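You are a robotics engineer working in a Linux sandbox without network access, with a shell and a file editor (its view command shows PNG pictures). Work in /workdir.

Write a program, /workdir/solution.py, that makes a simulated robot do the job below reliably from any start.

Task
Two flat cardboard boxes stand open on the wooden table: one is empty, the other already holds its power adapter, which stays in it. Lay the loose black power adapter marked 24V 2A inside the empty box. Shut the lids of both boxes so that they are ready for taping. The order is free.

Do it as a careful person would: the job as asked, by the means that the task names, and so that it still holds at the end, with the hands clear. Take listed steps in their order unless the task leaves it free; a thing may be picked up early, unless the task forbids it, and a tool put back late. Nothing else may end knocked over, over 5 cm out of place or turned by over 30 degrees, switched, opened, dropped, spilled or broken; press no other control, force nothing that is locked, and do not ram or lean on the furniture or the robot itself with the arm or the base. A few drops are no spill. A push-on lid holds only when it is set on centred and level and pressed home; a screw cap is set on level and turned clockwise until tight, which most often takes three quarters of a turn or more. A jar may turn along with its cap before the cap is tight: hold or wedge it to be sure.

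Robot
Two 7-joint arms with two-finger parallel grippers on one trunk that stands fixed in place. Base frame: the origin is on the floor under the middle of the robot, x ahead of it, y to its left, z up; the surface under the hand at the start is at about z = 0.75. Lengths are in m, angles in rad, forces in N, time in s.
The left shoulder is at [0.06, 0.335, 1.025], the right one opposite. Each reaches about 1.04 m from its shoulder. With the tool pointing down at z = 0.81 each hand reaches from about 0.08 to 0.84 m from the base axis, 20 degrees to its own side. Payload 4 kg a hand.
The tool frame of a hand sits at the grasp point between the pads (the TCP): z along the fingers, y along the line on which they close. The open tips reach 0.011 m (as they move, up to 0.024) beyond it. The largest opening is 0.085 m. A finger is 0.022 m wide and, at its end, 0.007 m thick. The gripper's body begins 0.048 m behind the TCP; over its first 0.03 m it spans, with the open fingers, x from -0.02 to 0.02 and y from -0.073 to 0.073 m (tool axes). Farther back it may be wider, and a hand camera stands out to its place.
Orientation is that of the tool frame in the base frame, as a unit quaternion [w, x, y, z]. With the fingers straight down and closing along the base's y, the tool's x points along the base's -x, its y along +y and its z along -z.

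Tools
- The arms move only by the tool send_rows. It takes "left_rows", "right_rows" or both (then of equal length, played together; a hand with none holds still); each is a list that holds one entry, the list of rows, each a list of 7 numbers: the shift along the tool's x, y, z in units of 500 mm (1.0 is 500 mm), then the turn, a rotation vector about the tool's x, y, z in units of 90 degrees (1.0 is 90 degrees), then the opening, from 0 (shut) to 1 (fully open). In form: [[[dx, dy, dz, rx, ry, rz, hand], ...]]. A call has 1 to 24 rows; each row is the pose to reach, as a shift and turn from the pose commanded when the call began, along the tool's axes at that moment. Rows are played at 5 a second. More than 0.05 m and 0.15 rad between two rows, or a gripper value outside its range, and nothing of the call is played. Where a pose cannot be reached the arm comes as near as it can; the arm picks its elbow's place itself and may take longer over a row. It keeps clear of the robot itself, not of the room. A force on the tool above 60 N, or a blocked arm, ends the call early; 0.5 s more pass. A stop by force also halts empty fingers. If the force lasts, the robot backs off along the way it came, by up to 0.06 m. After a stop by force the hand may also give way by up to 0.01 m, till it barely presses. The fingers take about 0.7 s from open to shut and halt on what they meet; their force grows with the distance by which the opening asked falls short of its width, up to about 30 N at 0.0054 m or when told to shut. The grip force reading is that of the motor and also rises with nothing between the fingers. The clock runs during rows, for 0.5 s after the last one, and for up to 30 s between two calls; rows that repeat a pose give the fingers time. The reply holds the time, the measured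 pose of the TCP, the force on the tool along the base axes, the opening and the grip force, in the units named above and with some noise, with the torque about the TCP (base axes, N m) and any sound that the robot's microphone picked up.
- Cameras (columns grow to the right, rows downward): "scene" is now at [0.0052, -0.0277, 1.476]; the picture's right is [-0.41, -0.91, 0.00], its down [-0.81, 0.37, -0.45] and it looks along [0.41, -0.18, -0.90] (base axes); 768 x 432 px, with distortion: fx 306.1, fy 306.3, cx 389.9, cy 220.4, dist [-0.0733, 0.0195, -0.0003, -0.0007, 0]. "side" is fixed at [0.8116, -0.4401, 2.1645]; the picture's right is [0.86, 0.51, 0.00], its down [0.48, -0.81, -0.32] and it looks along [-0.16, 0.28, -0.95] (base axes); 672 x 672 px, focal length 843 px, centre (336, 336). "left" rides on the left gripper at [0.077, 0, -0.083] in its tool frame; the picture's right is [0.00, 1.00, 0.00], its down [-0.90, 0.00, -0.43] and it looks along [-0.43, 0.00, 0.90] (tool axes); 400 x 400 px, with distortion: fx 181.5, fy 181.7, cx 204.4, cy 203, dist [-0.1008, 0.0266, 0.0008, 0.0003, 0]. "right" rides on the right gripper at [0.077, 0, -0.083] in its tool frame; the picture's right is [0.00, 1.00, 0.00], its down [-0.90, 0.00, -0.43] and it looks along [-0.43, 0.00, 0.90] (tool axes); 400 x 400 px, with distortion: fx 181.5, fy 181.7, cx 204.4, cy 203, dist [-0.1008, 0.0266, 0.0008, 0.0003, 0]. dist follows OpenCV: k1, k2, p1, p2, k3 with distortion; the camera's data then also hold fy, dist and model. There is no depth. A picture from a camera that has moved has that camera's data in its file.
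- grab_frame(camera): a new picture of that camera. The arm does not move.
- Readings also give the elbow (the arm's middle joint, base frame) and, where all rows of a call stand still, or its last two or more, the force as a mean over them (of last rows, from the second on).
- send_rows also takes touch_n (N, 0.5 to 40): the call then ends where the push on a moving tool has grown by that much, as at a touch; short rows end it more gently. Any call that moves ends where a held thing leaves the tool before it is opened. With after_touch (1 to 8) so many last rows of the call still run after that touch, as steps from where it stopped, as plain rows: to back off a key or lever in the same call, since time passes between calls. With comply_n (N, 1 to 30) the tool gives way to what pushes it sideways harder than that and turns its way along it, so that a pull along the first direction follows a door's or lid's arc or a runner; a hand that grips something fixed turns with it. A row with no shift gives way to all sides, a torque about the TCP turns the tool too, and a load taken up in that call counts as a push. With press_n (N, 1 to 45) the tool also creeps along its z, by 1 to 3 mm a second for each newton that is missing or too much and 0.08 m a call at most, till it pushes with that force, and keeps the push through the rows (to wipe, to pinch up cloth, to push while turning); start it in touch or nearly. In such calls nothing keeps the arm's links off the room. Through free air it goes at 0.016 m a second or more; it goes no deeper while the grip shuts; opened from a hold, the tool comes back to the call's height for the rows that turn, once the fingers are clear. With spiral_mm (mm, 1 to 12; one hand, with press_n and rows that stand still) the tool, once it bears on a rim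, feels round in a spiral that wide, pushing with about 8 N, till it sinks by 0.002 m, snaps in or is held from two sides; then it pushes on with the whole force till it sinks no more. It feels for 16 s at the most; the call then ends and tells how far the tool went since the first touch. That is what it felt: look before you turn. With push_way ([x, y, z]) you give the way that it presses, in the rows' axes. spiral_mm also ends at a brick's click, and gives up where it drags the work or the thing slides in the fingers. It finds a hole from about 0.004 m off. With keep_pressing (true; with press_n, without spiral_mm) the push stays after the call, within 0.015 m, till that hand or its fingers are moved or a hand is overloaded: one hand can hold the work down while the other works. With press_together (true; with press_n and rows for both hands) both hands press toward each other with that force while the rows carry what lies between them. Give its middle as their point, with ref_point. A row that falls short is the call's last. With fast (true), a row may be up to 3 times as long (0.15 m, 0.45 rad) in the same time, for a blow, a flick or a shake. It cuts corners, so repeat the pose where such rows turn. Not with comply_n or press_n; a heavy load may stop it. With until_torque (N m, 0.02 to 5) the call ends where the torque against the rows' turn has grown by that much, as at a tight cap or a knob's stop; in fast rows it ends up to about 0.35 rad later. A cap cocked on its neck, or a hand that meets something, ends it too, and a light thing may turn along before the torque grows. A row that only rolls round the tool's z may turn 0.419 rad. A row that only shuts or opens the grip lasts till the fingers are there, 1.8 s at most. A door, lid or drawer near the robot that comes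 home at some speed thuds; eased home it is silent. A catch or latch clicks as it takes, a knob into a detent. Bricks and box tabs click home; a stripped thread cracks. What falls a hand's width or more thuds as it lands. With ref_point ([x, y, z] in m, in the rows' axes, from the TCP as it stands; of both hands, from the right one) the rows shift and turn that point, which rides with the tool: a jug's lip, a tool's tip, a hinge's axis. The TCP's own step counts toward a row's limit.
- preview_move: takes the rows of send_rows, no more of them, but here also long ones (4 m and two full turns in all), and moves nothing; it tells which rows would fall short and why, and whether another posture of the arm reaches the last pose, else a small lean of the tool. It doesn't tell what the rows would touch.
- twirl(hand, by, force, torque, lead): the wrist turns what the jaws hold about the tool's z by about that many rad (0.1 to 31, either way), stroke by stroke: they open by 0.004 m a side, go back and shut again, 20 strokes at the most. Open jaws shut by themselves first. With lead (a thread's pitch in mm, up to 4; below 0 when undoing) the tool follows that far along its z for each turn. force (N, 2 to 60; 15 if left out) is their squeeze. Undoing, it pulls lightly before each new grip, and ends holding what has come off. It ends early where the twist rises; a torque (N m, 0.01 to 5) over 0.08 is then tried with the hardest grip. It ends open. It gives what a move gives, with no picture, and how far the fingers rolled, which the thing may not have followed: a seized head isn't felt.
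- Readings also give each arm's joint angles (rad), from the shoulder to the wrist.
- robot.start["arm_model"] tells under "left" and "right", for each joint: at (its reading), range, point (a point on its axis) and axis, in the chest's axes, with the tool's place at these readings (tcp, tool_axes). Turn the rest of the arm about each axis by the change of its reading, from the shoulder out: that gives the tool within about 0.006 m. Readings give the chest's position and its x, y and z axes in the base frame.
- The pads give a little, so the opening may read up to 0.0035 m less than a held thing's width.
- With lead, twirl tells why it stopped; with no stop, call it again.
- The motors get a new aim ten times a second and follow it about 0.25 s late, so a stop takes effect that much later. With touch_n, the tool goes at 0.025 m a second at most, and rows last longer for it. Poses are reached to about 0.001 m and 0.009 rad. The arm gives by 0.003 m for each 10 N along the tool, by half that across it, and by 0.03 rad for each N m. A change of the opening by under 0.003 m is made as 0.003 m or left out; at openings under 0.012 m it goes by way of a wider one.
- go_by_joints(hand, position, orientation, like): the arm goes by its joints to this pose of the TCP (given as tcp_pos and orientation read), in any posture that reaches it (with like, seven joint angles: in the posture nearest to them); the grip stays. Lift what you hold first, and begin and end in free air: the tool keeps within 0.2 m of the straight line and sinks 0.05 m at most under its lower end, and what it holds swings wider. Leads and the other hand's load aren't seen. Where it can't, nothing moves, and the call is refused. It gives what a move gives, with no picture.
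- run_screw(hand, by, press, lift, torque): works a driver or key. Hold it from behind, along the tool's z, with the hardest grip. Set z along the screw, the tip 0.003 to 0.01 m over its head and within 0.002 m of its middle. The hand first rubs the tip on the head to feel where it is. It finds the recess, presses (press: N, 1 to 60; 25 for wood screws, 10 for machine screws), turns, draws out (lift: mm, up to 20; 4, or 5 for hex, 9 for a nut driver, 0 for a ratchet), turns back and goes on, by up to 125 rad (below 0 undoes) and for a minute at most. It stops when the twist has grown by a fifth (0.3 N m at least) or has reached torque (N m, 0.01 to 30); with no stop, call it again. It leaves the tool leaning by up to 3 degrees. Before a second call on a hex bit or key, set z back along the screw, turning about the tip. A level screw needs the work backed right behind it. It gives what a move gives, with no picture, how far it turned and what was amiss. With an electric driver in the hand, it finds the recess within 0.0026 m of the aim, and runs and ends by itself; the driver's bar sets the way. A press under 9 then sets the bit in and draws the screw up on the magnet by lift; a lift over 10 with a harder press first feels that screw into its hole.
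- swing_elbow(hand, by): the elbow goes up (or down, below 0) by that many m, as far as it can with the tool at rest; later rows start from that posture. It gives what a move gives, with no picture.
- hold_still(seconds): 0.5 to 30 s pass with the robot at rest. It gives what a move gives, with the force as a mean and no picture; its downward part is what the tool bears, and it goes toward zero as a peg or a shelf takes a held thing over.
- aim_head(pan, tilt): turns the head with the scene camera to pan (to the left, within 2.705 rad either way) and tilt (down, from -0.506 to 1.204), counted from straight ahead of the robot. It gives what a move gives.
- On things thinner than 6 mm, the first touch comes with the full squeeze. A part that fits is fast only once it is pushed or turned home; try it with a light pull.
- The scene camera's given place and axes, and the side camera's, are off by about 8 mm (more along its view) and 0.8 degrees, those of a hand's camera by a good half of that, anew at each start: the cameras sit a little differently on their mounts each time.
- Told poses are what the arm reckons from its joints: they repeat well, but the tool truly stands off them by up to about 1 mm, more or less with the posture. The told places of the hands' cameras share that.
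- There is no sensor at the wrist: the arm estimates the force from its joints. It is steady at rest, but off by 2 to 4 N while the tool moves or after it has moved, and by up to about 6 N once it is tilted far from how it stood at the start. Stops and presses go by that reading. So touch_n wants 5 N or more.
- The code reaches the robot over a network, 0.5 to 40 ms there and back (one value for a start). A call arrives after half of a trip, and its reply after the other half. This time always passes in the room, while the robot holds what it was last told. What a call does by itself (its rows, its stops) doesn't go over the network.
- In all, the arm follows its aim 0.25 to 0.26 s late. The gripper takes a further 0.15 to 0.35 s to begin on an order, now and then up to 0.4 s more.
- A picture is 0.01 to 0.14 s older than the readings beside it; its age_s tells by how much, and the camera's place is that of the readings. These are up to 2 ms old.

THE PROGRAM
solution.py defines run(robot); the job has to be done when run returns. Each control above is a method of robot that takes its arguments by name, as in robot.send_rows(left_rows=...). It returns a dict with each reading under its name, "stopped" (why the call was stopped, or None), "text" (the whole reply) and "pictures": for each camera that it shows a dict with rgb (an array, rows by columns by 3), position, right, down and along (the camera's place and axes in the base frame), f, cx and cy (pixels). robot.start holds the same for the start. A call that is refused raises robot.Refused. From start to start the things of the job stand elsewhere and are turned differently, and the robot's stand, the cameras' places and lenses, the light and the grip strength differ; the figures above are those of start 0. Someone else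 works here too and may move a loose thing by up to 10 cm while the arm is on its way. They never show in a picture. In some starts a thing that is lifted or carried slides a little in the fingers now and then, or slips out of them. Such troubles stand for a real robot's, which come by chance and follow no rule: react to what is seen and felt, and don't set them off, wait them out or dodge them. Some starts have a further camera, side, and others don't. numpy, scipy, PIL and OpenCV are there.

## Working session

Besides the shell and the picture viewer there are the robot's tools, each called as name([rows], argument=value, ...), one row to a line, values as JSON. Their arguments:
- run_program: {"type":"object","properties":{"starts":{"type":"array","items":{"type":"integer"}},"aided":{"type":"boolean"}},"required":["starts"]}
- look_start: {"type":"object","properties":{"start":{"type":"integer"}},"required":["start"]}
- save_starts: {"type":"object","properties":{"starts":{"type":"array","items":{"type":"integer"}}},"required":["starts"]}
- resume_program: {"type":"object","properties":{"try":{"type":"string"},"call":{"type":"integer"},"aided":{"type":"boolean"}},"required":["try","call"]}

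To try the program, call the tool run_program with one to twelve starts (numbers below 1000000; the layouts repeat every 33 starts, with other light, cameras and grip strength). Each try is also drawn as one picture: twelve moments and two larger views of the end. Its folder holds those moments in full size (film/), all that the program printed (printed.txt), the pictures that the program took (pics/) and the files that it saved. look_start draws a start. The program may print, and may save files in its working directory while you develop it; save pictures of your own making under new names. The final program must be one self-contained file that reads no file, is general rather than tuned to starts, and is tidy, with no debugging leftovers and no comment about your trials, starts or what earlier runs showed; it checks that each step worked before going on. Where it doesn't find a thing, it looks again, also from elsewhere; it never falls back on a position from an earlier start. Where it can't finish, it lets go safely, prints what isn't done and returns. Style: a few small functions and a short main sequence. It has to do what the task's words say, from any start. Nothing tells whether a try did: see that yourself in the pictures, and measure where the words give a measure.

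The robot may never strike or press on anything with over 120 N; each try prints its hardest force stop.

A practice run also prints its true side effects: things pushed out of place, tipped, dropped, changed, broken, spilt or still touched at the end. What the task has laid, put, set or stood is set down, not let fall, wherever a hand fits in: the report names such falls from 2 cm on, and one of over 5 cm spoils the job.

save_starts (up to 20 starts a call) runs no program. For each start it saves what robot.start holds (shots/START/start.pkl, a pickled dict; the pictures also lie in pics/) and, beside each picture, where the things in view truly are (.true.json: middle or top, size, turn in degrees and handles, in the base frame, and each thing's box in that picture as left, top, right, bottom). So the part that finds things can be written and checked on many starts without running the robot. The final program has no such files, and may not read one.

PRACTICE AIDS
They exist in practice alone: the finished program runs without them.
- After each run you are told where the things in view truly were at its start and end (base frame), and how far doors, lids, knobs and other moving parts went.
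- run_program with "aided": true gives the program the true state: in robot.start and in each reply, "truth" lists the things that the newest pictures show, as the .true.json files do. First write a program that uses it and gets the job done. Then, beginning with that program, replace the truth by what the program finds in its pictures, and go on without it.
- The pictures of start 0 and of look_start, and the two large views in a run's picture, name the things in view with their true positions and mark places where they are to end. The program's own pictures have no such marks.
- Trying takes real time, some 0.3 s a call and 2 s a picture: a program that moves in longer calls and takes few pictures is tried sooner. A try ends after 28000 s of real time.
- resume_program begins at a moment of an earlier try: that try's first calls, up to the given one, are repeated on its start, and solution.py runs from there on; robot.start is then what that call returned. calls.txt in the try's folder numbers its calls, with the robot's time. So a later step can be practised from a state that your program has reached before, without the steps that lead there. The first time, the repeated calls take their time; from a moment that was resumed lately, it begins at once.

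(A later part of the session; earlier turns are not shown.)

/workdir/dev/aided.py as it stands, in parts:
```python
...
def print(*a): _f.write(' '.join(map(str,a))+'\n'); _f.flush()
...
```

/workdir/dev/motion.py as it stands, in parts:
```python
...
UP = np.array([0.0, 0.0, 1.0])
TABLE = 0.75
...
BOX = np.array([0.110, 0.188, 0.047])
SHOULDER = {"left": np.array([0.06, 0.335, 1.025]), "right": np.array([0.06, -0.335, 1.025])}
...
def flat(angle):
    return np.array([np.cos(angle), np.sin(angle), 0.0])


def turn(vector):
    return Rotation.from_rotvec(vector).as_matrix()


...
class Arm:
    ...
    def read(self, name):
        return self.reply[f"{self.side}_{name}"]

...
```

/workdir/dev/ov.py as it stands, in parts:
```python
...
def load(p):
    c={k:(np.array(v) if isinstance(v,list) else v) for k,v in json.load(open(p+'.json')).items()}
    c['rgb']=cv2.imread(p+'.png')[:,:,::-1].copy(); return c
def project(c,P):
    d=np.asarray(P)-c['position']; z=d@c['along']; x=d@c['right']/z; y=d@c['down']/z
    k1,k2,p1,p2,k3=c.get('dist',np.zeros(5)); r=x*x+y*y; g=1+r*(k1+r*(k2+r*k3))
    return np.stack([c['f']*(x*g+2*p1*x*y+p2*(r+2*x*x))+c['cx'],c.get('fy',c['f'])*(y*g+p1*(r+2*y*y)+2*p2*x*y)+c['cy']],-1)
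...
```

View /tmp/a.png

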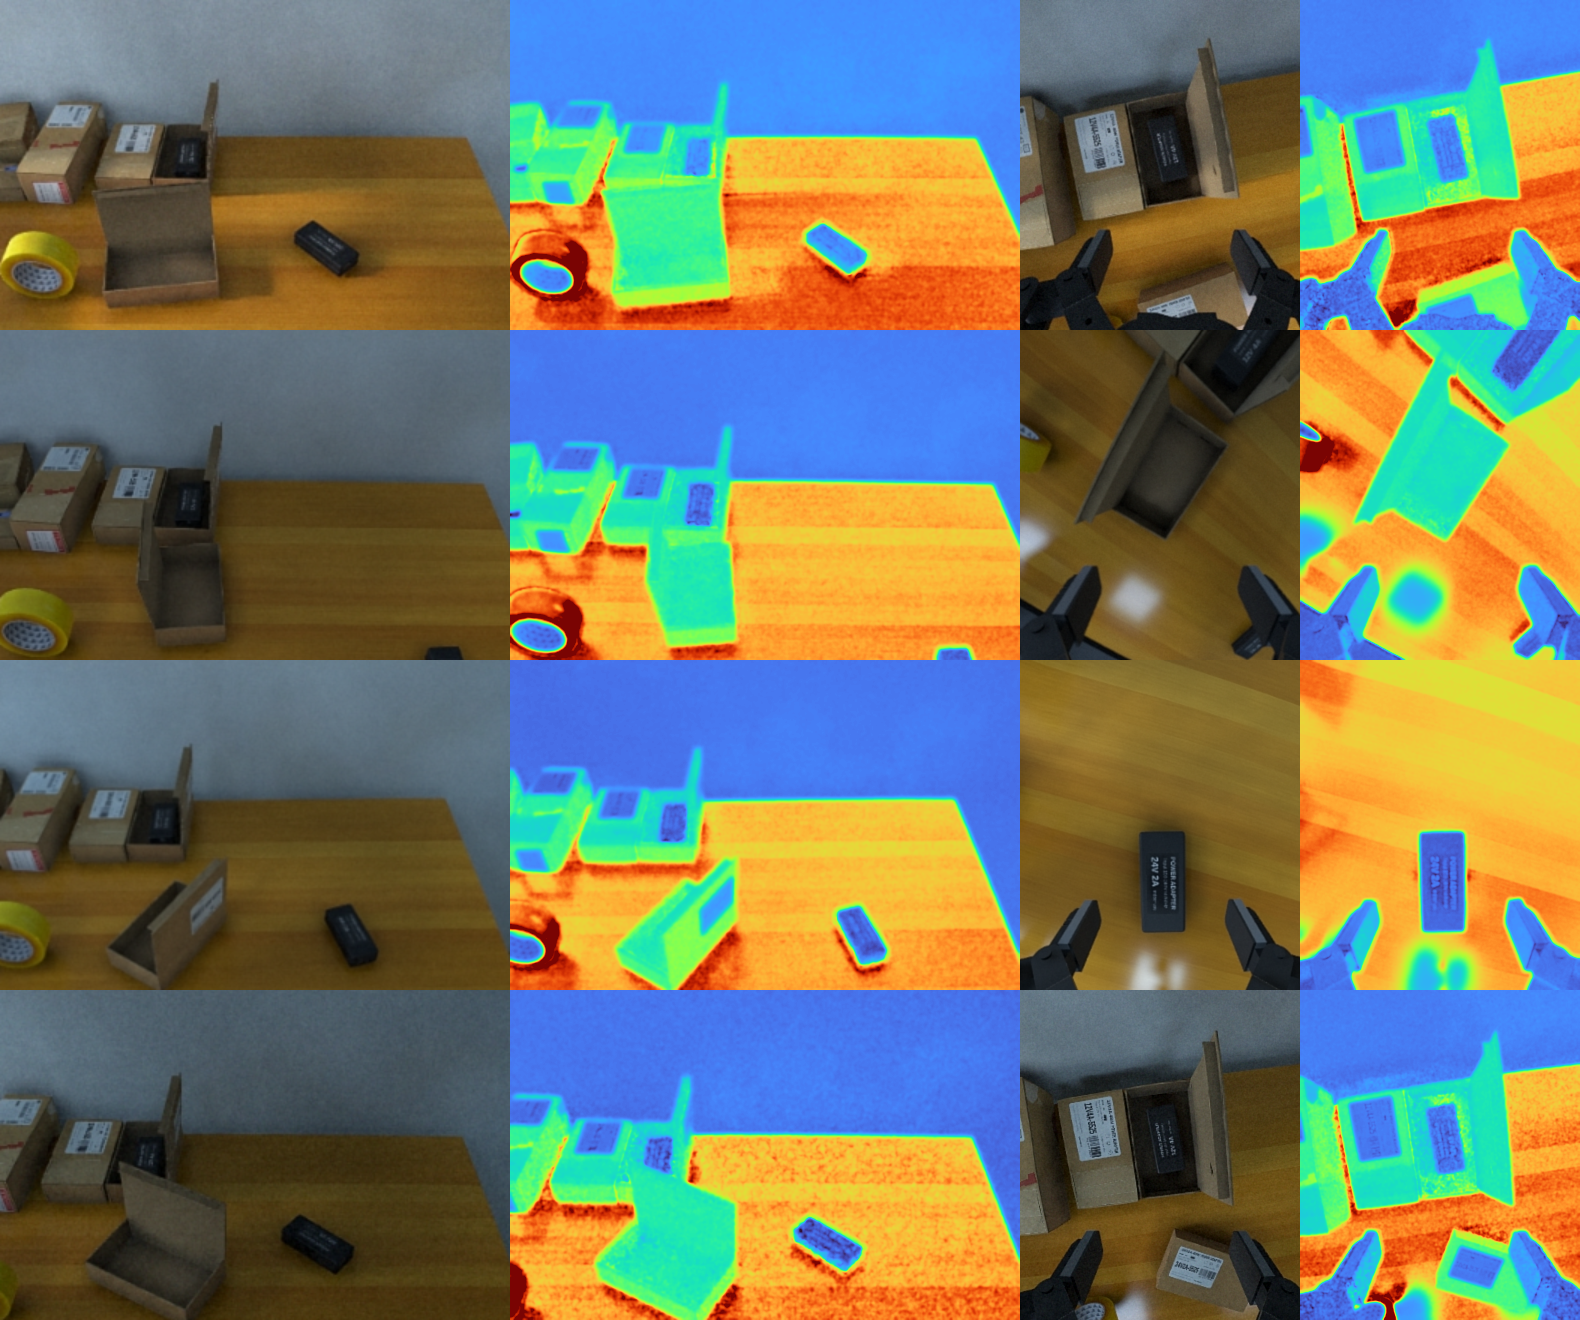

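```bash
cd /workdir; cat > dev/vis.py <<'E'
from motion import *
from scipy.ndimage import map_coordinates

class View:
    """A picture with its camera's data, and maps of its edges and materials."""

    def __init__(self, picture, shift=0.0):
        self.cam = picture
        self.position = picture["position"] + shift
        self.axes = np.column_stack([picture["right"], picture["down"], picture["along"]])
        rgb = cv2.GaussianBlur(picture["rgb"].astype(np.float32), (0, 0), 0.9) + 4
        warmth = np.log(rgb[..., 0] / rgb[..., 2])
        grey = np.percentile(warmth, 10)
        is_wood = warmth > grey + 1.2
        self.warmth = (warmth - grey) / (np.median(warmth[is_wood]) - grey)
        self.light = rgb[..., 0] / np.median(rgb[..., 0][is_wood])
        self.wood = ramp(self.warmth, 0.6, 0.75)
        self.card = ramp(self.warmth, 0.12, 0.22) - self.wood
        self.black = ramp(self.warmth, 0.3, 0.15) * ramp(self.light, 0.8, 0.5)
        level = cv2.GaussianBlur(rgb, (0, 0), 4) + 6
        gx, gy = (cv2.Sobel(rgb, -1, *order, scale=1 / 8) / level for order in ((1, 0), (0, 1)))
        across = np.array([np.linalg.norm(gy * np.cos(a) - gx * np.sin(a), axis=2) for a in np.arange(12, dtype=np.float32) * np.float32(np.pi / 12)])
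        strength = np.maximum(across - np.roll(across, 6, axis=0), 0)
        self.edges = strength / (strength + 0.06)

    def project(self, points):
        local = (points - self.position) @ self.axes
        depth = np.maximum(local[..., 2], 0.01)
        x, y = local[..., 0] / depth, local[..., 1] / depth
        k1, k2, p1, p2, k3 = self.cam["dist"]
        r2 = x * x + y * y
        gain = 1 + r2 * (k1 + r2 * (k2 + r2 * k3))
        return (self.cam["cy"] + self.cam["fy"] * (y * gain + p1 * (r2 + 2 * y * y) + 2 * p2 * x * y),
                self.cam["cx"] + self.cam["f"] * (x * gain + p2 * (r2 + 2 * x * x) + 2 * p1 * x * y))

    def sample(self, image, points):
        return map_coordinates(image, self.project(points), order=1)

    def edge_support(self, points, tangents, slack):
        row, col = self.project(points)
        row2, col2 = self.project(points + 0.002 * tangents)
        layer = np.round(np.arctan2(row2 - row, col2 - col) * 12 / np.pi) % 12
        edges = self.edges
        if slack:
            edges = np.array([cv2.blur(cv2.dilate(e, np.ones((2 * slack + 1,) * 2)), (2*slack+1,)*2) for e in edges])
        return map_coordinates(edges, (layer, row, col), order=1, cval=0.3)


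def ramp(value, low, high):
    return np.clip((value - low) / (high - low), 0, 1)


class Shape:
    """Rectangles (corner, side, side), with points along their edges and just inside them."""

    def __init__(self, faces, spacing=0.02, skip=None):
        faces = np.array(faces, float)
        self.corners = faces[:, 0]
        normals = np.cross(faces[:, 1], faces[:, 2])
        normals /= np.linalg.norm(normals, axis=1)[:, None]
        self.to_face = np.linalg.inv(np.stack([faces[:, 1], faces[:, 2], normals], axis=2))
        edges, skin = [], []
        for corner, *sides in faces:
            for a, b in (sides, sides[::-1]):
                count = int(np.linalg.norm(a) / spacing) + 1
                inset = 0.006 / np.linalg.norm(b)
                for k in (np.arange(count) + 0.5) / count:
                    edges += [np.r_[corner + k * a + j * b, a / np.linalg.norm(a)] for j in (0, 1)]
                    skin += [corner + k * a + j * b for j in (inset, 1 - inset)]
        edges = np.unique(np.round(edges, 5), axis=0)
        if skip: edges=edges[~skip(edges)]
        self.points, self.tangents, self.skin = edges[:, :3], edges[:, 3:], np.array(skin)

    def visible(self, eyes):
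        p, e = (np.einsum("kij,nkj->ink", self.to_face, q[:, None] - self.corners).astype(np.float32) for q in (self.points, eyes))
        p, e = p[:, None], e[:, :, None]
        hit = p[:2] + (e[:2] - p[:2]) * p[2] / (p[2] - e[2] + 1e-12)
        return ~((p[2] * np.sign(e[2]) < -1e-3) & (abs(hit - 0.5) < 0.5).all(0)).any(-1)


def cuboid(low, size):
    x, y, z = np.diag(size)
    low = np.array(low, float)
    return [(low, x, y), (low, x, z), (low + y, x, z), (low, y, z), (low + x, y, z), (low + z, x, y)]


def box_shape(angle, size=BOX, lid=None):
    hinge = np.array([size[0] / 2, -size[1] / 2, size[2]])
    span = (lid or size[0]) * np.array([-np.cos(angle), 0, np.sin(angle)])
    return Shape(cuboid(-size * [0.5, 0.5, 0], size)[:5] + [(hinge, span, [0, size[1], 0])])


def edge_score(view, shape, places, turns, slack=0):
    seen = shape.visible(np.einsum("nj,nji->ni", view.position - places, turns))
    back = turns.transpose(0, 2, 1)
    support = view.edge_support(places[:, None] + shape.points @ back, shape.tangents @ back, slack)
    return (seen * (support - 0.3)).sum(1) / len(shape.points)


def climb(score, start, steps):
    best = np.array(start, float)
    around = np.array(list(itertools.product((0, -1, 1), repeat=len(best))))
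    for slack, scale in ((2, 1), (2, 1), (1, 0.5), (1, 0.5), (0, 0.25), (0, 0.25), (0, 0.12), (0, 0.12), (0, 0.06)):
        tries = best + around * steps * scale
        values = score(tries, slack)
        best = tries[values.argmax()]
    return best, values.max()

def pads(y0=0.0425,th=0.007,z1=0.011,ln=0.0375):
    return Shape(cuboid([-0.011, y0, z1-ln], [0.022, th, ln]) + cuboid([-0.011, -y0-th, z1-ln], [0.022, th, ln]), 0.003)
def calibrate(pic, pose, shape=pads()):
    view = View(pic); p, R = pose
    score = lambda d, slack: edge_score(view, shape, p - d @ R.T, np.broadcast_to(R, (len(d), 3, 3)), slack)
    grid = np.array(list(itertools.product(np.arange(-0.015, 0.0151, 0.0025), repeat=3)))
    return climb(score, grid[score(grid, 2).argmax()], np.full(3, 0.002))

def draw(view, shape, place, R, S=2, im=None, col=(0,255,0)):
    if im is None: im=cv2.resize((255*(view.cam['rgb'][:,:,::-1]/255.)**.65).astype(np.uint8),None,fx=S,fy=S,interpolation=cv2.INTER_CUBIC)
    seen=shape.visible(((view.position-place)@R)[None])[0]
    r,c=view.project(place+shape.points[seen]@R.T)
    for a,b in zip(r,c):
        if abs(a)+abs(b)<5000: cv2.circle(im,(int((b+.5)*S),int((a+.5)*S)),1,col,-1)
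    return im
def tile(ims,n,path='/tmp/a.png'):
    ims=list(ims)
    while len(ims)%n: ims.append(ims[0]*0)
    cv2.imwrite(path,np.vstack([np.hstack(ims[i:i+n]) for i in range(0,len(ims),n)]))
E
cat > /tmp/t.py <<'E'
import sys,pickle,time; sys.path.insert(0,'dev')
from vis import *
ims=[];D=[]
for s in range(20):
    class R: start=pickle.load(open(f'shots/{s}/start.pkl','rb'))
    o=[]
    for h in SHOULDER:
        pose=Arm(R,h).pose(); pic=R.start['pictures'][h]; t=time.time()
        d,sc=calibrate(pic,pose); o.append(f'{(d*1e3).round(1)} {sc:.3f}'); D.append(d)
        ims.append(draw(View(pic,pose[1]@d),pads(),*pose,S=3)[630:960,240:990])
    print(s,*o,round(time.time()-t,2))
print(np.mean(D,0)*1e3,np.std(D,0)*1e3)
tile(ims[:6],2)
E
python3 /tmp/t.py
```

```text
0 [1.7 3.6 1.3] 0.254 [-1.3  5.   1. ] 0.260 0.6
1 [ 3.4 -2.3  0.9] 0.245 [ 0.2 -5.  -5.9] 0.231 0.63
2 [ 2.3 -5.1  5.1] 0.253 [-5.3  0.6  3.5] 0.267 0.64
3 [ 0.4 -4.7 -9.1] 0.219 [-4.1 -4.   4.9] 0.222 0.65
4 [ 1.2 -0.8  6.1] 0.256 [ 2.5 -3.3 -4.4] 0.248 0.83
5 [-0.1  3.9 -0.2] 0.240 [-3.  -3.3  6.5] 0.240 0.61
6 [-0.2 -1.4  5.1] 0.232 [ 4.1 -4.9  0.6] 0.224 0.62
7 [2.1 0.1 2.1] 0.258 [-4.7  1.  -1.9] 0.230 0.76
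8 [-5.4  0.1  5.9] 0.228 [-2.4  2.6 -2.1] 0.237 0.72
9 [ 0.5 -4.6 -0.1] 0.263 [-6.6  2.6 11.6] 0.249 0.69
10 [-2.1 -2.  -5.6] 0.232 [ 1.9 -2.9  6. ] 0.261 0.63
11 [ 2.5 -0.6  5. ] 0.268 [10.9  1.8 -7. ] 0.236 0.8
12 [-1.5  0.   7.6] 0.255 [ 2.4  1.9 -9.2] 0.234 0.63
13 [-0.1  1.1 -1.4] 0.242 [-4.9  3.1  6. ] 0.262 0.56
14 [-1.5 -4.6  0.9] 0.247 [-2.4  0.5 -5.7] 0.222 0.69
15 [-3.1 -0.6 -9.1] 0.228 [-7.5 -2.9  7.5] 0.233 0.54
16 [-0.6  3.9  5.1] 0.247 [-3.4  1.4 -5.1] 0.226 0.7
17 [ 0.  -1.3 -3.2] 0.225 [2.4 2.1 8.4] 0.257 0.51
18 [ 2.4  1.4 -4.5] 0.224 [-3.   1.1  0. ] 0.260 0.59
19 [ 1.9  0.4 -0.2] 0.205 [-5.5  2.4  3.4] 0.243 0.59
[-0.651  -0.3385  0.7385] [3.5100255  2.82835778 5.31606318]
```

View /tmp/a.png

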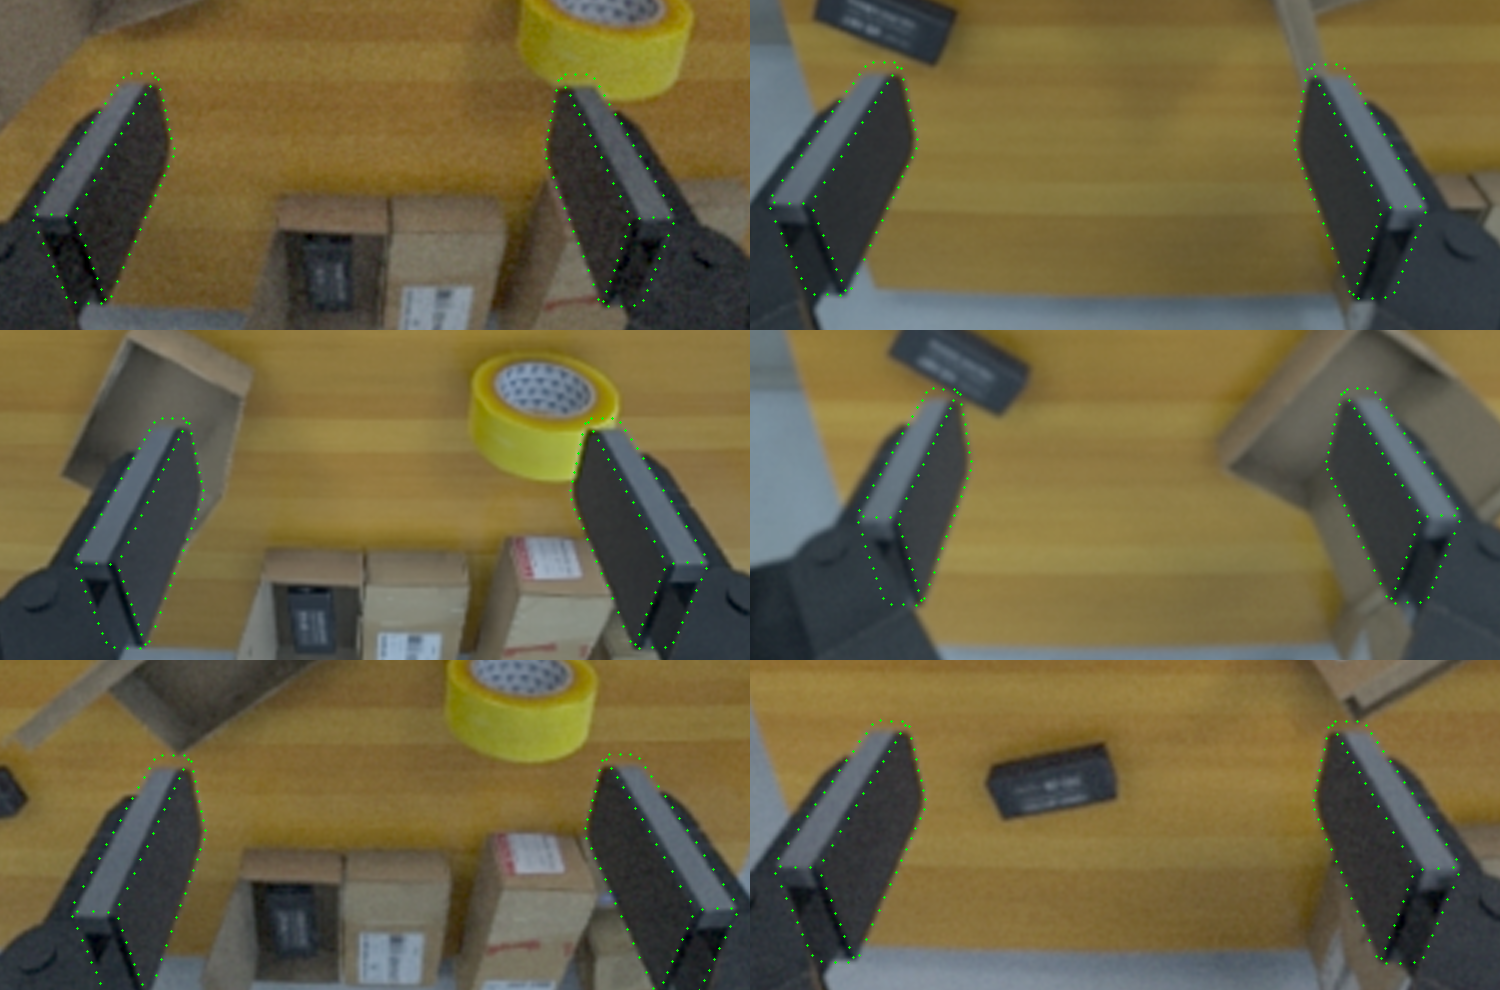

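```bash
cd /workdir; python3 - <<'E'
s=open('dev/vis.py').read()
s=s.replace("""        self.edges = strength / (strength + 0.06)
""","""        edges = strength / (strength + 0.06)
        self.edges = [np.array([cv2.blur(cv2.dilate(e, np.ones((n, n))), (n, n)) for e in edges]) for n in (1, 3, 5)]
""")
a=s.index("        edges = self.edges\n"); b=s.index("        return map_coordinates(edges, (layer")
s=s[:a]+s[b:].replace("map_coordinates(edges,","map_coordinates(self.edges[slack],")
s=s.replace("def pads(y0=0.0425,th=0.007,z1=0.011,ln=0.0375):\n    return Shape(cuboid([-0.011, y0, z1-ln], [0.022, th, ln]) + cuboid([-0.011, -y0-th, z1-ln], [0.022, th, ln]), 0.003)",
"def pads(y0=0.0425,th=0.0065,z1=0.0085,ln=0.035,w=0.022):\n    return Shape(cuboid([-w/2, y0, z1-ln], [w, th, ln]) + cuboid([-w/2, -y0-th, z1-ln], [w, th, ln]), 0.00301)")
open('dev/vis.py','w').write(s)
E
cat > dev/data.py <<'E'
import pickle,glob,numpy as np
N='twenty-four volt two amp '
def t_ad(T): a=T[N+'power adapter']; return np.r_[a['centre'][:2],np.radians(a['yaw'])]
def t_box(T,n=N):
    l=T[n+'adapter box lid']; u=np.cross(l['axis'],[0,0,1]); a=np.arctan2(u[1],u[0])
    if n==N:
        b=T[N+'adapter box_top']; y=np.radians(b['yaw']); return np.r_[b['top'][:2],a+((y-a+np.pi)%(2*np.pi)-np.pi)*.3]
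    return np.r_[np.array(l['pivot'][:2])-0.0555*u[:2],a]
def runs(pat='runs/006_*'):
    for d in sorted(glob.glob(pat)):
        yield d,pickle.load(open(d+'/start.pkl','rb')),pickle.load(open(d+'/shots.pkl','rb'))
E
cat > /tmp/t.py <<'E'
import sys,pickle,time; sys.path.insert(0,'dev')
from vis import *; from data import *
P=[]
for s in range(10):
    class R: start=pickle.load(open(f'shots/{s}/start.pkl','rb'))
    for h in SHOULDER: P.append((R.start['pictures'][h],Arm(R,h).pose()))
for kw in ({},dict(ln=.034,z1=.0075),dict(ln=.036,z1=.0095),dict(th=.0061),dict(th=.007),dict(w=.0212),dict(w=.023)):
    r=[calibrate(*p,pads(**kw)) for p in P]; print(kw,np.mean([x[1] for x in r]).round(4),(np.mean([x[0] for x in r],0)*1e3).round(1))
SZ=[]
for d,st,S in runs():
    class R: start=st
    cal={h:calibrate(st['pictures'][h],Arm(R,h).pose())[0] for h in SHOULDER}
    o=[]
    for s in S:
        if s['tag'] not in('box','open g','shut t'): continue
        v=View(s['pic'],s['pose'][1]@cal[s['cam']]); b=t_box(s['truth'],'gashed ' if s['tag']=='open g' else N); ang=0 if 'shut' in s['tag'] else np.radians(95)
        def fit(sz):
            sh=box_shape(ang,sz[:3],sz[3])
            return climb(lambda q,sl:edge_score(v,sh,np.c_[q[:,:2],np.full(len(q),TABLE)],turn(q[:,2:]*UP),sl),b,np.array([.004,.004,.03]))
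        sz=np.r_[.110,.188,.047,.112]
        for it in range(2):
          for k in range(4):
            c=[sz+np.eye(4)[k]*e for e in(-.002,-.001,0,.001,.002)]; sz=max(c,key=lambda z:fit(z)[1])
        q,sc=fit(np.r_[.110,.188,.047,.112]); e=q-b; SZ.append((s['tag'],sz))
        o.append(f"{s['tag']} {(sz*1e3).round()} e {e[:2]@flat(b[2])[:2]*1e3:.1f} {e[:2]@flat(b[2]+1.57)[:2]*1e3:.1f} {np.degrees(e[2]):.1f} {sc:.2f} |")
    print(d[9:],*o)
for t in('box','open g','shut t'): print(t,np.mean([z for a,z in SZ if a==t],0))
E
python3 /tmp/t.py
```

```text
{} 0.271 [-1.1 -0.9  1.7]
{'ln': 0.034, 'z1': 0.0075} 0.2708 [-1.2 -0.9  1.7]
{'ln': 0.036, 'z1': 0.0095} 0.2656 [-1.2 -0.9  1.8]
{'th': 0.0061} 0.2713 [-1.5 -0.9  2. ]
{'th': 0.007} 0.2633 [-0.7 -1.   1.4]
{'w': 0.0212} 0.2712 [-1.3 -1.   1.7]
{'w': 0.023} 0.2629 [-1.  -0.9  1.7]
start0 box [112. 190.  47. 114.] e 1.1 1.5 0.5 0.29 | shut t [112. 192.  51. 113.] e 4.3 2.4 -0.1 0.19 | open g [114. 192.  50. 114.] e -3.5 0.1 -0.1 0.25 |
start1 box [107. 190.  45. 116.] e -3.3 -0.9 0.2 0.31 | shut t [113. 192.  51. 114.] e -1.2 -0.5 0.2 0.19 | open g [112. 190.  50. 109.] e -1.2 -1.3 -0.5 0.36 |
start11 box [108. 190.  48. 114.] e -3.0 -5.2 -0.3 0.27 | shut t [112. 192.  50. 113.] e -0.6 -1.4 0.1 0.21 | open g [113. 190.  48. 114.] e -4.2 -0.7 -0.4 0.30 |
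start14 box [113. 190.  45. 114.] e 0.7 -2.8 0.3 0.33 | shut t [112. 192.  51. 113.] e 1.2 -0.9 0.0 0.19 | open g [113. 190.  45. 112.] e -4.1 -2.9 0.4 0.35 |
start15 box [108. 190.  45. 115.] e -2.5 0.5 0.5 0.26 | shut t [112. 192.  51. 113.] e 0.9 -0.6 0.3 0.18 | open g [114. 191.  51. 116.] e -6.1 -3.5 0.1 0.31 |
start16 box [113. 187.  47. 111.] e 0.2 0.3 -0.5 0.29 | shut t [112. 192.  50. 113.] e 1.5 -0.0 0.1 0.21 | open g [113. 189.  51. 110.] e -0.5 -1.0 -0.1 0.32 |
start19 box [114. 191.  48. 116.] e -3.4 2.0 -0.5 0.33 | shut t [112. 192.  51. 113.] e -2.8 -0.3 0.5 0.19 | open g [113. 191.  49. 114.] e -5.7 -1.5 0.6 0.36 |
start2 box [108. 190.  48. 115.] e 0.1 -0.7 -0.4 0.34 | shut t [112. 192.  51. 113.] e -2.6 -1.5 -0.5 0.20 | open g [113. 191.  51. 116.] e -7.3 0.9 -0.2 0.28 |
start3 box [108. 188.  46. 115.] e -0.1 -2.5 0.5 0.29 | shut t [113. 192.  51. 114.] e -1.7 -1.6 -0.1 0.17 | open g [109. 188.  46. 112.] e -1.0 0.2 -0.4 0.35 |
start5 box [111. 188.  47. 114.] e -0.1 -0.5 0.0 0.38 | shut t [112. 192.  51. 113.] e 0.3 -2.0 0.1 0.20 | open g [113. 192.  51. 116.] e -4.8 1.3 -0.5 0.30 |
start7 box [112. 187.  47. 112.] e -0.4 -0.8 -0.2 0.28 | shut t [112. 192.  51. 113.] e 1.4 -0.4 -0.4 0.18 | open g [113. 187.  48. 113.] e -1.4 3.2 -0.4 0.36 |
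start8 box [112. 189.  48. 113.] e 1.1 1.4 0.4 0.34 | shut t [112. 192.  51. 113.] e 0.5 0.3 0.5 0.18 | open g [114. 192.  50. 116.] e 0.1 -3.2 1.1 0.29 |
box [0.1105     0.18916667 0.04675    0.11408333]
open g [0.11283333 0.19025    0.04916667 0.1135    ]
shut t [0.11216667 0.192      0.05083333 0.11316667]
```

```bash
cd /workdir; python3 - <<'E'
s=open('dev/vis.py').read()
s=s.replace("""        level = cv2.GaussianBlur(rgb, (0, 0), 4) + 6
        gx, gy = (cv2.Sobel(rgb, -1, *order, scale=1 / 8) / level for order in ((1, 0), (0, 1)))
""","""        features = np.dstack([np.tanh(warmth / 2), PAR['w'] * np.log(rgb.sum(2))])
        gx, gy = (cv2.Sobel(features, -1, *order, scale=1 / 8) for order in ((1, 0), (0, 1)))
""").replace("strength + 0.06","strength + PAR['c']").replace("class View:","PAR=dict(w=.3,c=.03)\nclass View:")
open('dev/vis.py','w').write(s)
E
cat > /tmp/t.py <<'E'
import sys,pickle,time; sys.path.insert(0,'dev')
from vis import *; from data import *
RUN=list(runs())
def shape(size,hx,lid,inner=0,flap=0,sp=.012):
    size=np.array(size); a=np.radians(95); e=np.array([-np.cos(a),0,np.sin(a)]); h=np.array([hx,-size[1]/2,size[2]])
    F=cuboid(-size*[.5,.5,0],size)[:5]+[(h,lid*e,[0,size[1],0])]
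    if flap: F+=[(h+.106*e+[0,.012,0],.018*np.array([-e[2],0,e[0]]),[0,size[1]-.024,0])]
    if inner:
        s2=size-[.006,.010,0]; F+=cuboid(-s2*[.5,.5,0],s2)[1:5]
    return Shape(F,sp)
SH={'a':shape([.113,.191,.047],.0565,.113),'b':shape([.114,.192,.047],.057,.113),'flap':shape([.114,.192,.047],.057,.113,0,1),'in':shape([.114,.192,.047],.057,.113,1,1)}
for w,c in ((.1,.03),(.2,.03),(.35,.03),(.2,.06),(.35,.08)):
    PAR.update(w=w,c=c); E={}
    for d,st,S in RUN:
        class R: start=st
        cal={h:calibrate(st['pictures'][h],Arm(R,h).pose())[0] for h in SHOULDER}
        for s in S:
            if s['tag'] not in('box','open g','loaded','entry'): continue
            v=View(s['pic'],s['pose'][1]@cal[s['cam']]); b=t_box(s['truth'],'gashed ' if s['tag']=='open g' else N)
            for k,sh in SH.items():
                q,sc=climb(lambda q,sl:edge_score(v,sh,np.c_[q[:,:2],np.full(len(q),TABLE)],turn(q[:,2:]*UP),sl),b+[.003,-.003,.02],np.array([.004,.004,.03])); e=q-b
                E.setdefault(k,{}).setdefault(s['tag'],[]).append([e[:2]@flat(b[2])[:2]*1e3,e[:2]@flat(b[2]+1.57)[:2]*1e3,np.degrees(e[2])])
    for k in E: print(w,c,k,*[f"{t}: u {np.mean(x,0)[0]:.1f}±{np.std(x,0)[0]:.1f} max{np.abs(x).max(0).round(1)}" for t,x in E[k].items()])
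E
python3 /tmp/t.py
```

```text
0.1 0.03 a box: u -1.2±2.3 max[4.9 3.3 0.9] loaded: u -1.0±2.4 max[5.1 5.4 1.4] entry: u 0.0±2.9 max[5.7 2.8 2.1] open g: u -2.3±1.9 max[6.  3.4 0.7]
0.1 0.03 b box: u -1.3±2.3 max[5.2 4.4 1.5] loaded: u -1.5±2.2 max[5.4 6.8 1.2] entry: u -0.1±3.1 max[6.  3.9 2.2] open g: u -3.0±1.6 max[6.  3.2 0.8]
0.1 0.03 flap box: u 0.2±2.5 max[5.1 4.3 0.8] loaded: u -0.0±2.5 max[5.3 6.5 1.2] entry: u 0.2±3.0 max[5.2 3.6 2.1] open g: u -2.0±2.3 max[6.  4.1 1.1]
0.1 0.03 in box: u 0.0±2.4 max[4.6 5.7 1. ] loaded: u -0.5±2.6 max[5.6 5.  1.6] entry: u -0.3±2.7 max[8.  2.4 1.1] open g: u -1.8±2.4 max[7.  3.7 1.7]
0.2 0.03 a box: u -1.4±2.5 max[5.3 3.9 0.6] loaded: u -1.6±2.5 max[5.7 5.3 1.5] entry: u -0.5±3.2 max[5.2 3.8 3. ] open g: u -3.0±1.9 max[6.4 3.1 0.8]
0.2 0.03 b box: u -1.6±2.6 max[6.  4.3 0.5] loaded: u -2.0±2.5 max[6.3 6.3 1.2] entry: u 0.2±3.6 max[6.8 4.  3. ] open g: u -3.1±1.6 max[6.4 2.8 0.8]
0.2 0.03 flap box: u 0.0±2.4 max[4.6 4.4 0.7] loaded: u -0.4±2.3 max[5.1 7.1 1.3] entry: u 1.7±4.2 max[10.7  4.6  5. ] open g: u -2.5±2.0 max[6.5 3.1 0.9]
0.2 0.03 in box: u 0.2±2.4 max[5.2 5.7 0.8] loaded: u -0.1±2.3 max[4.1 4.9 1.3] entry: u -0.3±2.9 max[7.9 3.5 2.2] open g: u -2.2±2.3 max[7.  3.  1.2]
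0.35 0.03 a box: u -1.7±2.5 max[5.5 3.9 0.6] loaded: u -2.1±2.4 max[5.7 4.5 1. ] entry: u 0.7±4.4 max[10.8  4.2  5. ] open g: u -3.2±2.0 max[6.5 3.  0.8]
0.35 0.03 b box: u -2.0±2.7 max[6.2 3.8 0.6] loaded: u -2.4±2.4 max[6.4 5.6 0.9] entry: u 0.5±4.5 max[10.8  4.4  5. ] open g: u -3.1±1.7 max[6.5 2.8 0.8]
0.35 0.03 flap box: u -0.1±2.3 max[4.4 4.7 0.6] loaded: u -0.7±2.4 max[5.  7.  1.1] entry: u 1.7±4.3 max[10.8  4.4  5. ] open g: u -2.7±1.9 max[6.7 3.2 0.8]
0.35 0.03 in box: u 0.3±2.4 max[5.2 5.8 0.8] loaded: u -0.4±2.7 max[6. 4. 1.] entry: u 0.8±4.0 max[7.9 3.5 3.5] open g: u -2.7±2.4 max[7.2 2.8 0.8]
0.2 0.06 a box: u -1.3±2.5 max[5.4 3.7 0.8] loaded: u -1.5±2.3 max[5.6 5.3 1.5] entry: u 0.0±3.4 max[5.5 2.6 2. ] open g: u -3.1±2.0 max[6.4 3.2 0.8]
0.2 0.06 b box: u -1.5±2.6 max[6.3 3.9 0.7] loaded: u -1.7±2.5 max[6.3 6.2 1.4] entry: u 0.3±3.5 max[6.9 4.  3. ] open g: u -3.1±1.7 max[6.4 2.9 0.8]
0.2 0.06 flap box: u -0.1±2.4 max[4.6 3.8 0.7] loaded: u -0.6±2.3 max[5.3 7.5 1.2] entry: u 1.9±4.7 max[13.1  3.5  2.8] open g: u -2.7±1.8 max[6.5 3.2 0.7]
0.2 0.06 in box: u 0.1±2.4 max[4.8 5.6 0.8] loaded: u -0.1±2.3 max[4.4 6.  1.3] entry: u -0.0±2.9 max[7.9 3.2 2.1] open g: u -2.1±2.4 max[7.  3.  1.2]
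0.35 0.08 a box: u -1.7±2.6 max[5.5 4.2 0.5] loaded: u -1.9±2.5 max[5.9 4.7 0.9] entry: u 0.4±3.0 max[4.7 4.  3. ] open g: u -3.4±2.0 max[6.7 3.  0.8]
0.35 0.08 b box: u -1.7±2.8 max[6.2 3.8 0.6] loaded: u -2.1±2.5 max[6.4 5.4 0.9] entry: u 0.9±4.3 max[11.   4.7  5. ] open g: u -3.3±1.8 max[6.7 2.8 0.8]
0.35 0.08 flap box: u -0.2±2.4 max[4.5 4.  0.6] loaded: u -0.7±2.2 max[5.1 7.3 1.3] entry: u 2.9±4.0 max[11.5  3.8  4.1] open g: u -3.1±1.8 max[6.7 2.8 0.8]
0.35 0.08 in box: u 0.3±2.5 max[5.3 5.5 0.8] loaded: u -0.0±2.3 max[4.2 5.2 1.1] entry: u -0.0±2.9 max[7.8 3.4 2.5] open g: u -2.6±2.4 max[7.2 2.5 0.8]
```

```bash
cd /workdir; python3 - <<'E'
s=open('/tmp/t.py').read()
s=s.replace("((.1,.03),(.2,.03),(.35,.03),(.2,.06),(.35,.08))","((.1,.03),(.2,.04))").replace("not in('box','open g','loaded','entry')","not in('loaded','entry')")
s=s.replace("            for k,sh in SH.items():","            m=cv2.dilate((v.warmth<.1).astype(np.uint8),np.ones((9,9)))>0\n            for e in v.edges: e[:,m]=.3\n            for k,sh in SH.items():")
s=s.replace("                E.setdefault(k,","                if k=='flap' and s['tag']=='entry': IM.append(draw(v,sh,np.r_[q[:2],TABLE],turn(q[2]*UP),S=1.3))\n                E.setdefault(k,").replace("RUN=list","IM=[];RUN=list")+"\ntile(IM[:6],3)"
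open('/tmp/t.py','w').write(s)
E
python3 /tmp/t.py
```

```text
0.1 0.03 a loaded: u -1.1±2.5 max[5.2 3.9 1.4] entry: u -0.9±2.2 max[4.3 3.  0.8]
0.1 0.03 b loaded: u -1.4±2.2 max[5.4 3.7 1.4] entry: u -1.3±3.0 max[8.7 3.5 0.9]
0.1 0.03 flap loaded: u -0.1±2.5 max[5.3 4.  1.6] entry: u -0.5±3.4 max[9.2 3.5 1.8]
0.1 0.03 in loaded: u -0.5±2.5 max[5.6 4.8 0.9] entry: u -0.8±2.9 max[8.9 3.  1. ]
0.2 0.04 a loaded: u -1.6±2.4 max[5.7 4.2 1.2] entry: u -1.1±2.1 max[4.2 3.  0.7]
0.2 0.04 b loaded: u -1.8±2.4 max[6.3 4.3 1.1] entry: u -0.9±2.4 max[4.4 3.  0.9]
0.2 0.04 flap loaded: u -0.6±2.2 max[5.1 4.6 1.5] entry: u -0.4±3.1 max[8.8 3.3 1.8]
0.2 0.04 in loaded: u -0.3±2.3 max[4.2 2.7 1. ] entry: u -0.7±2.6 max[7.8 3.1 1. ]
```

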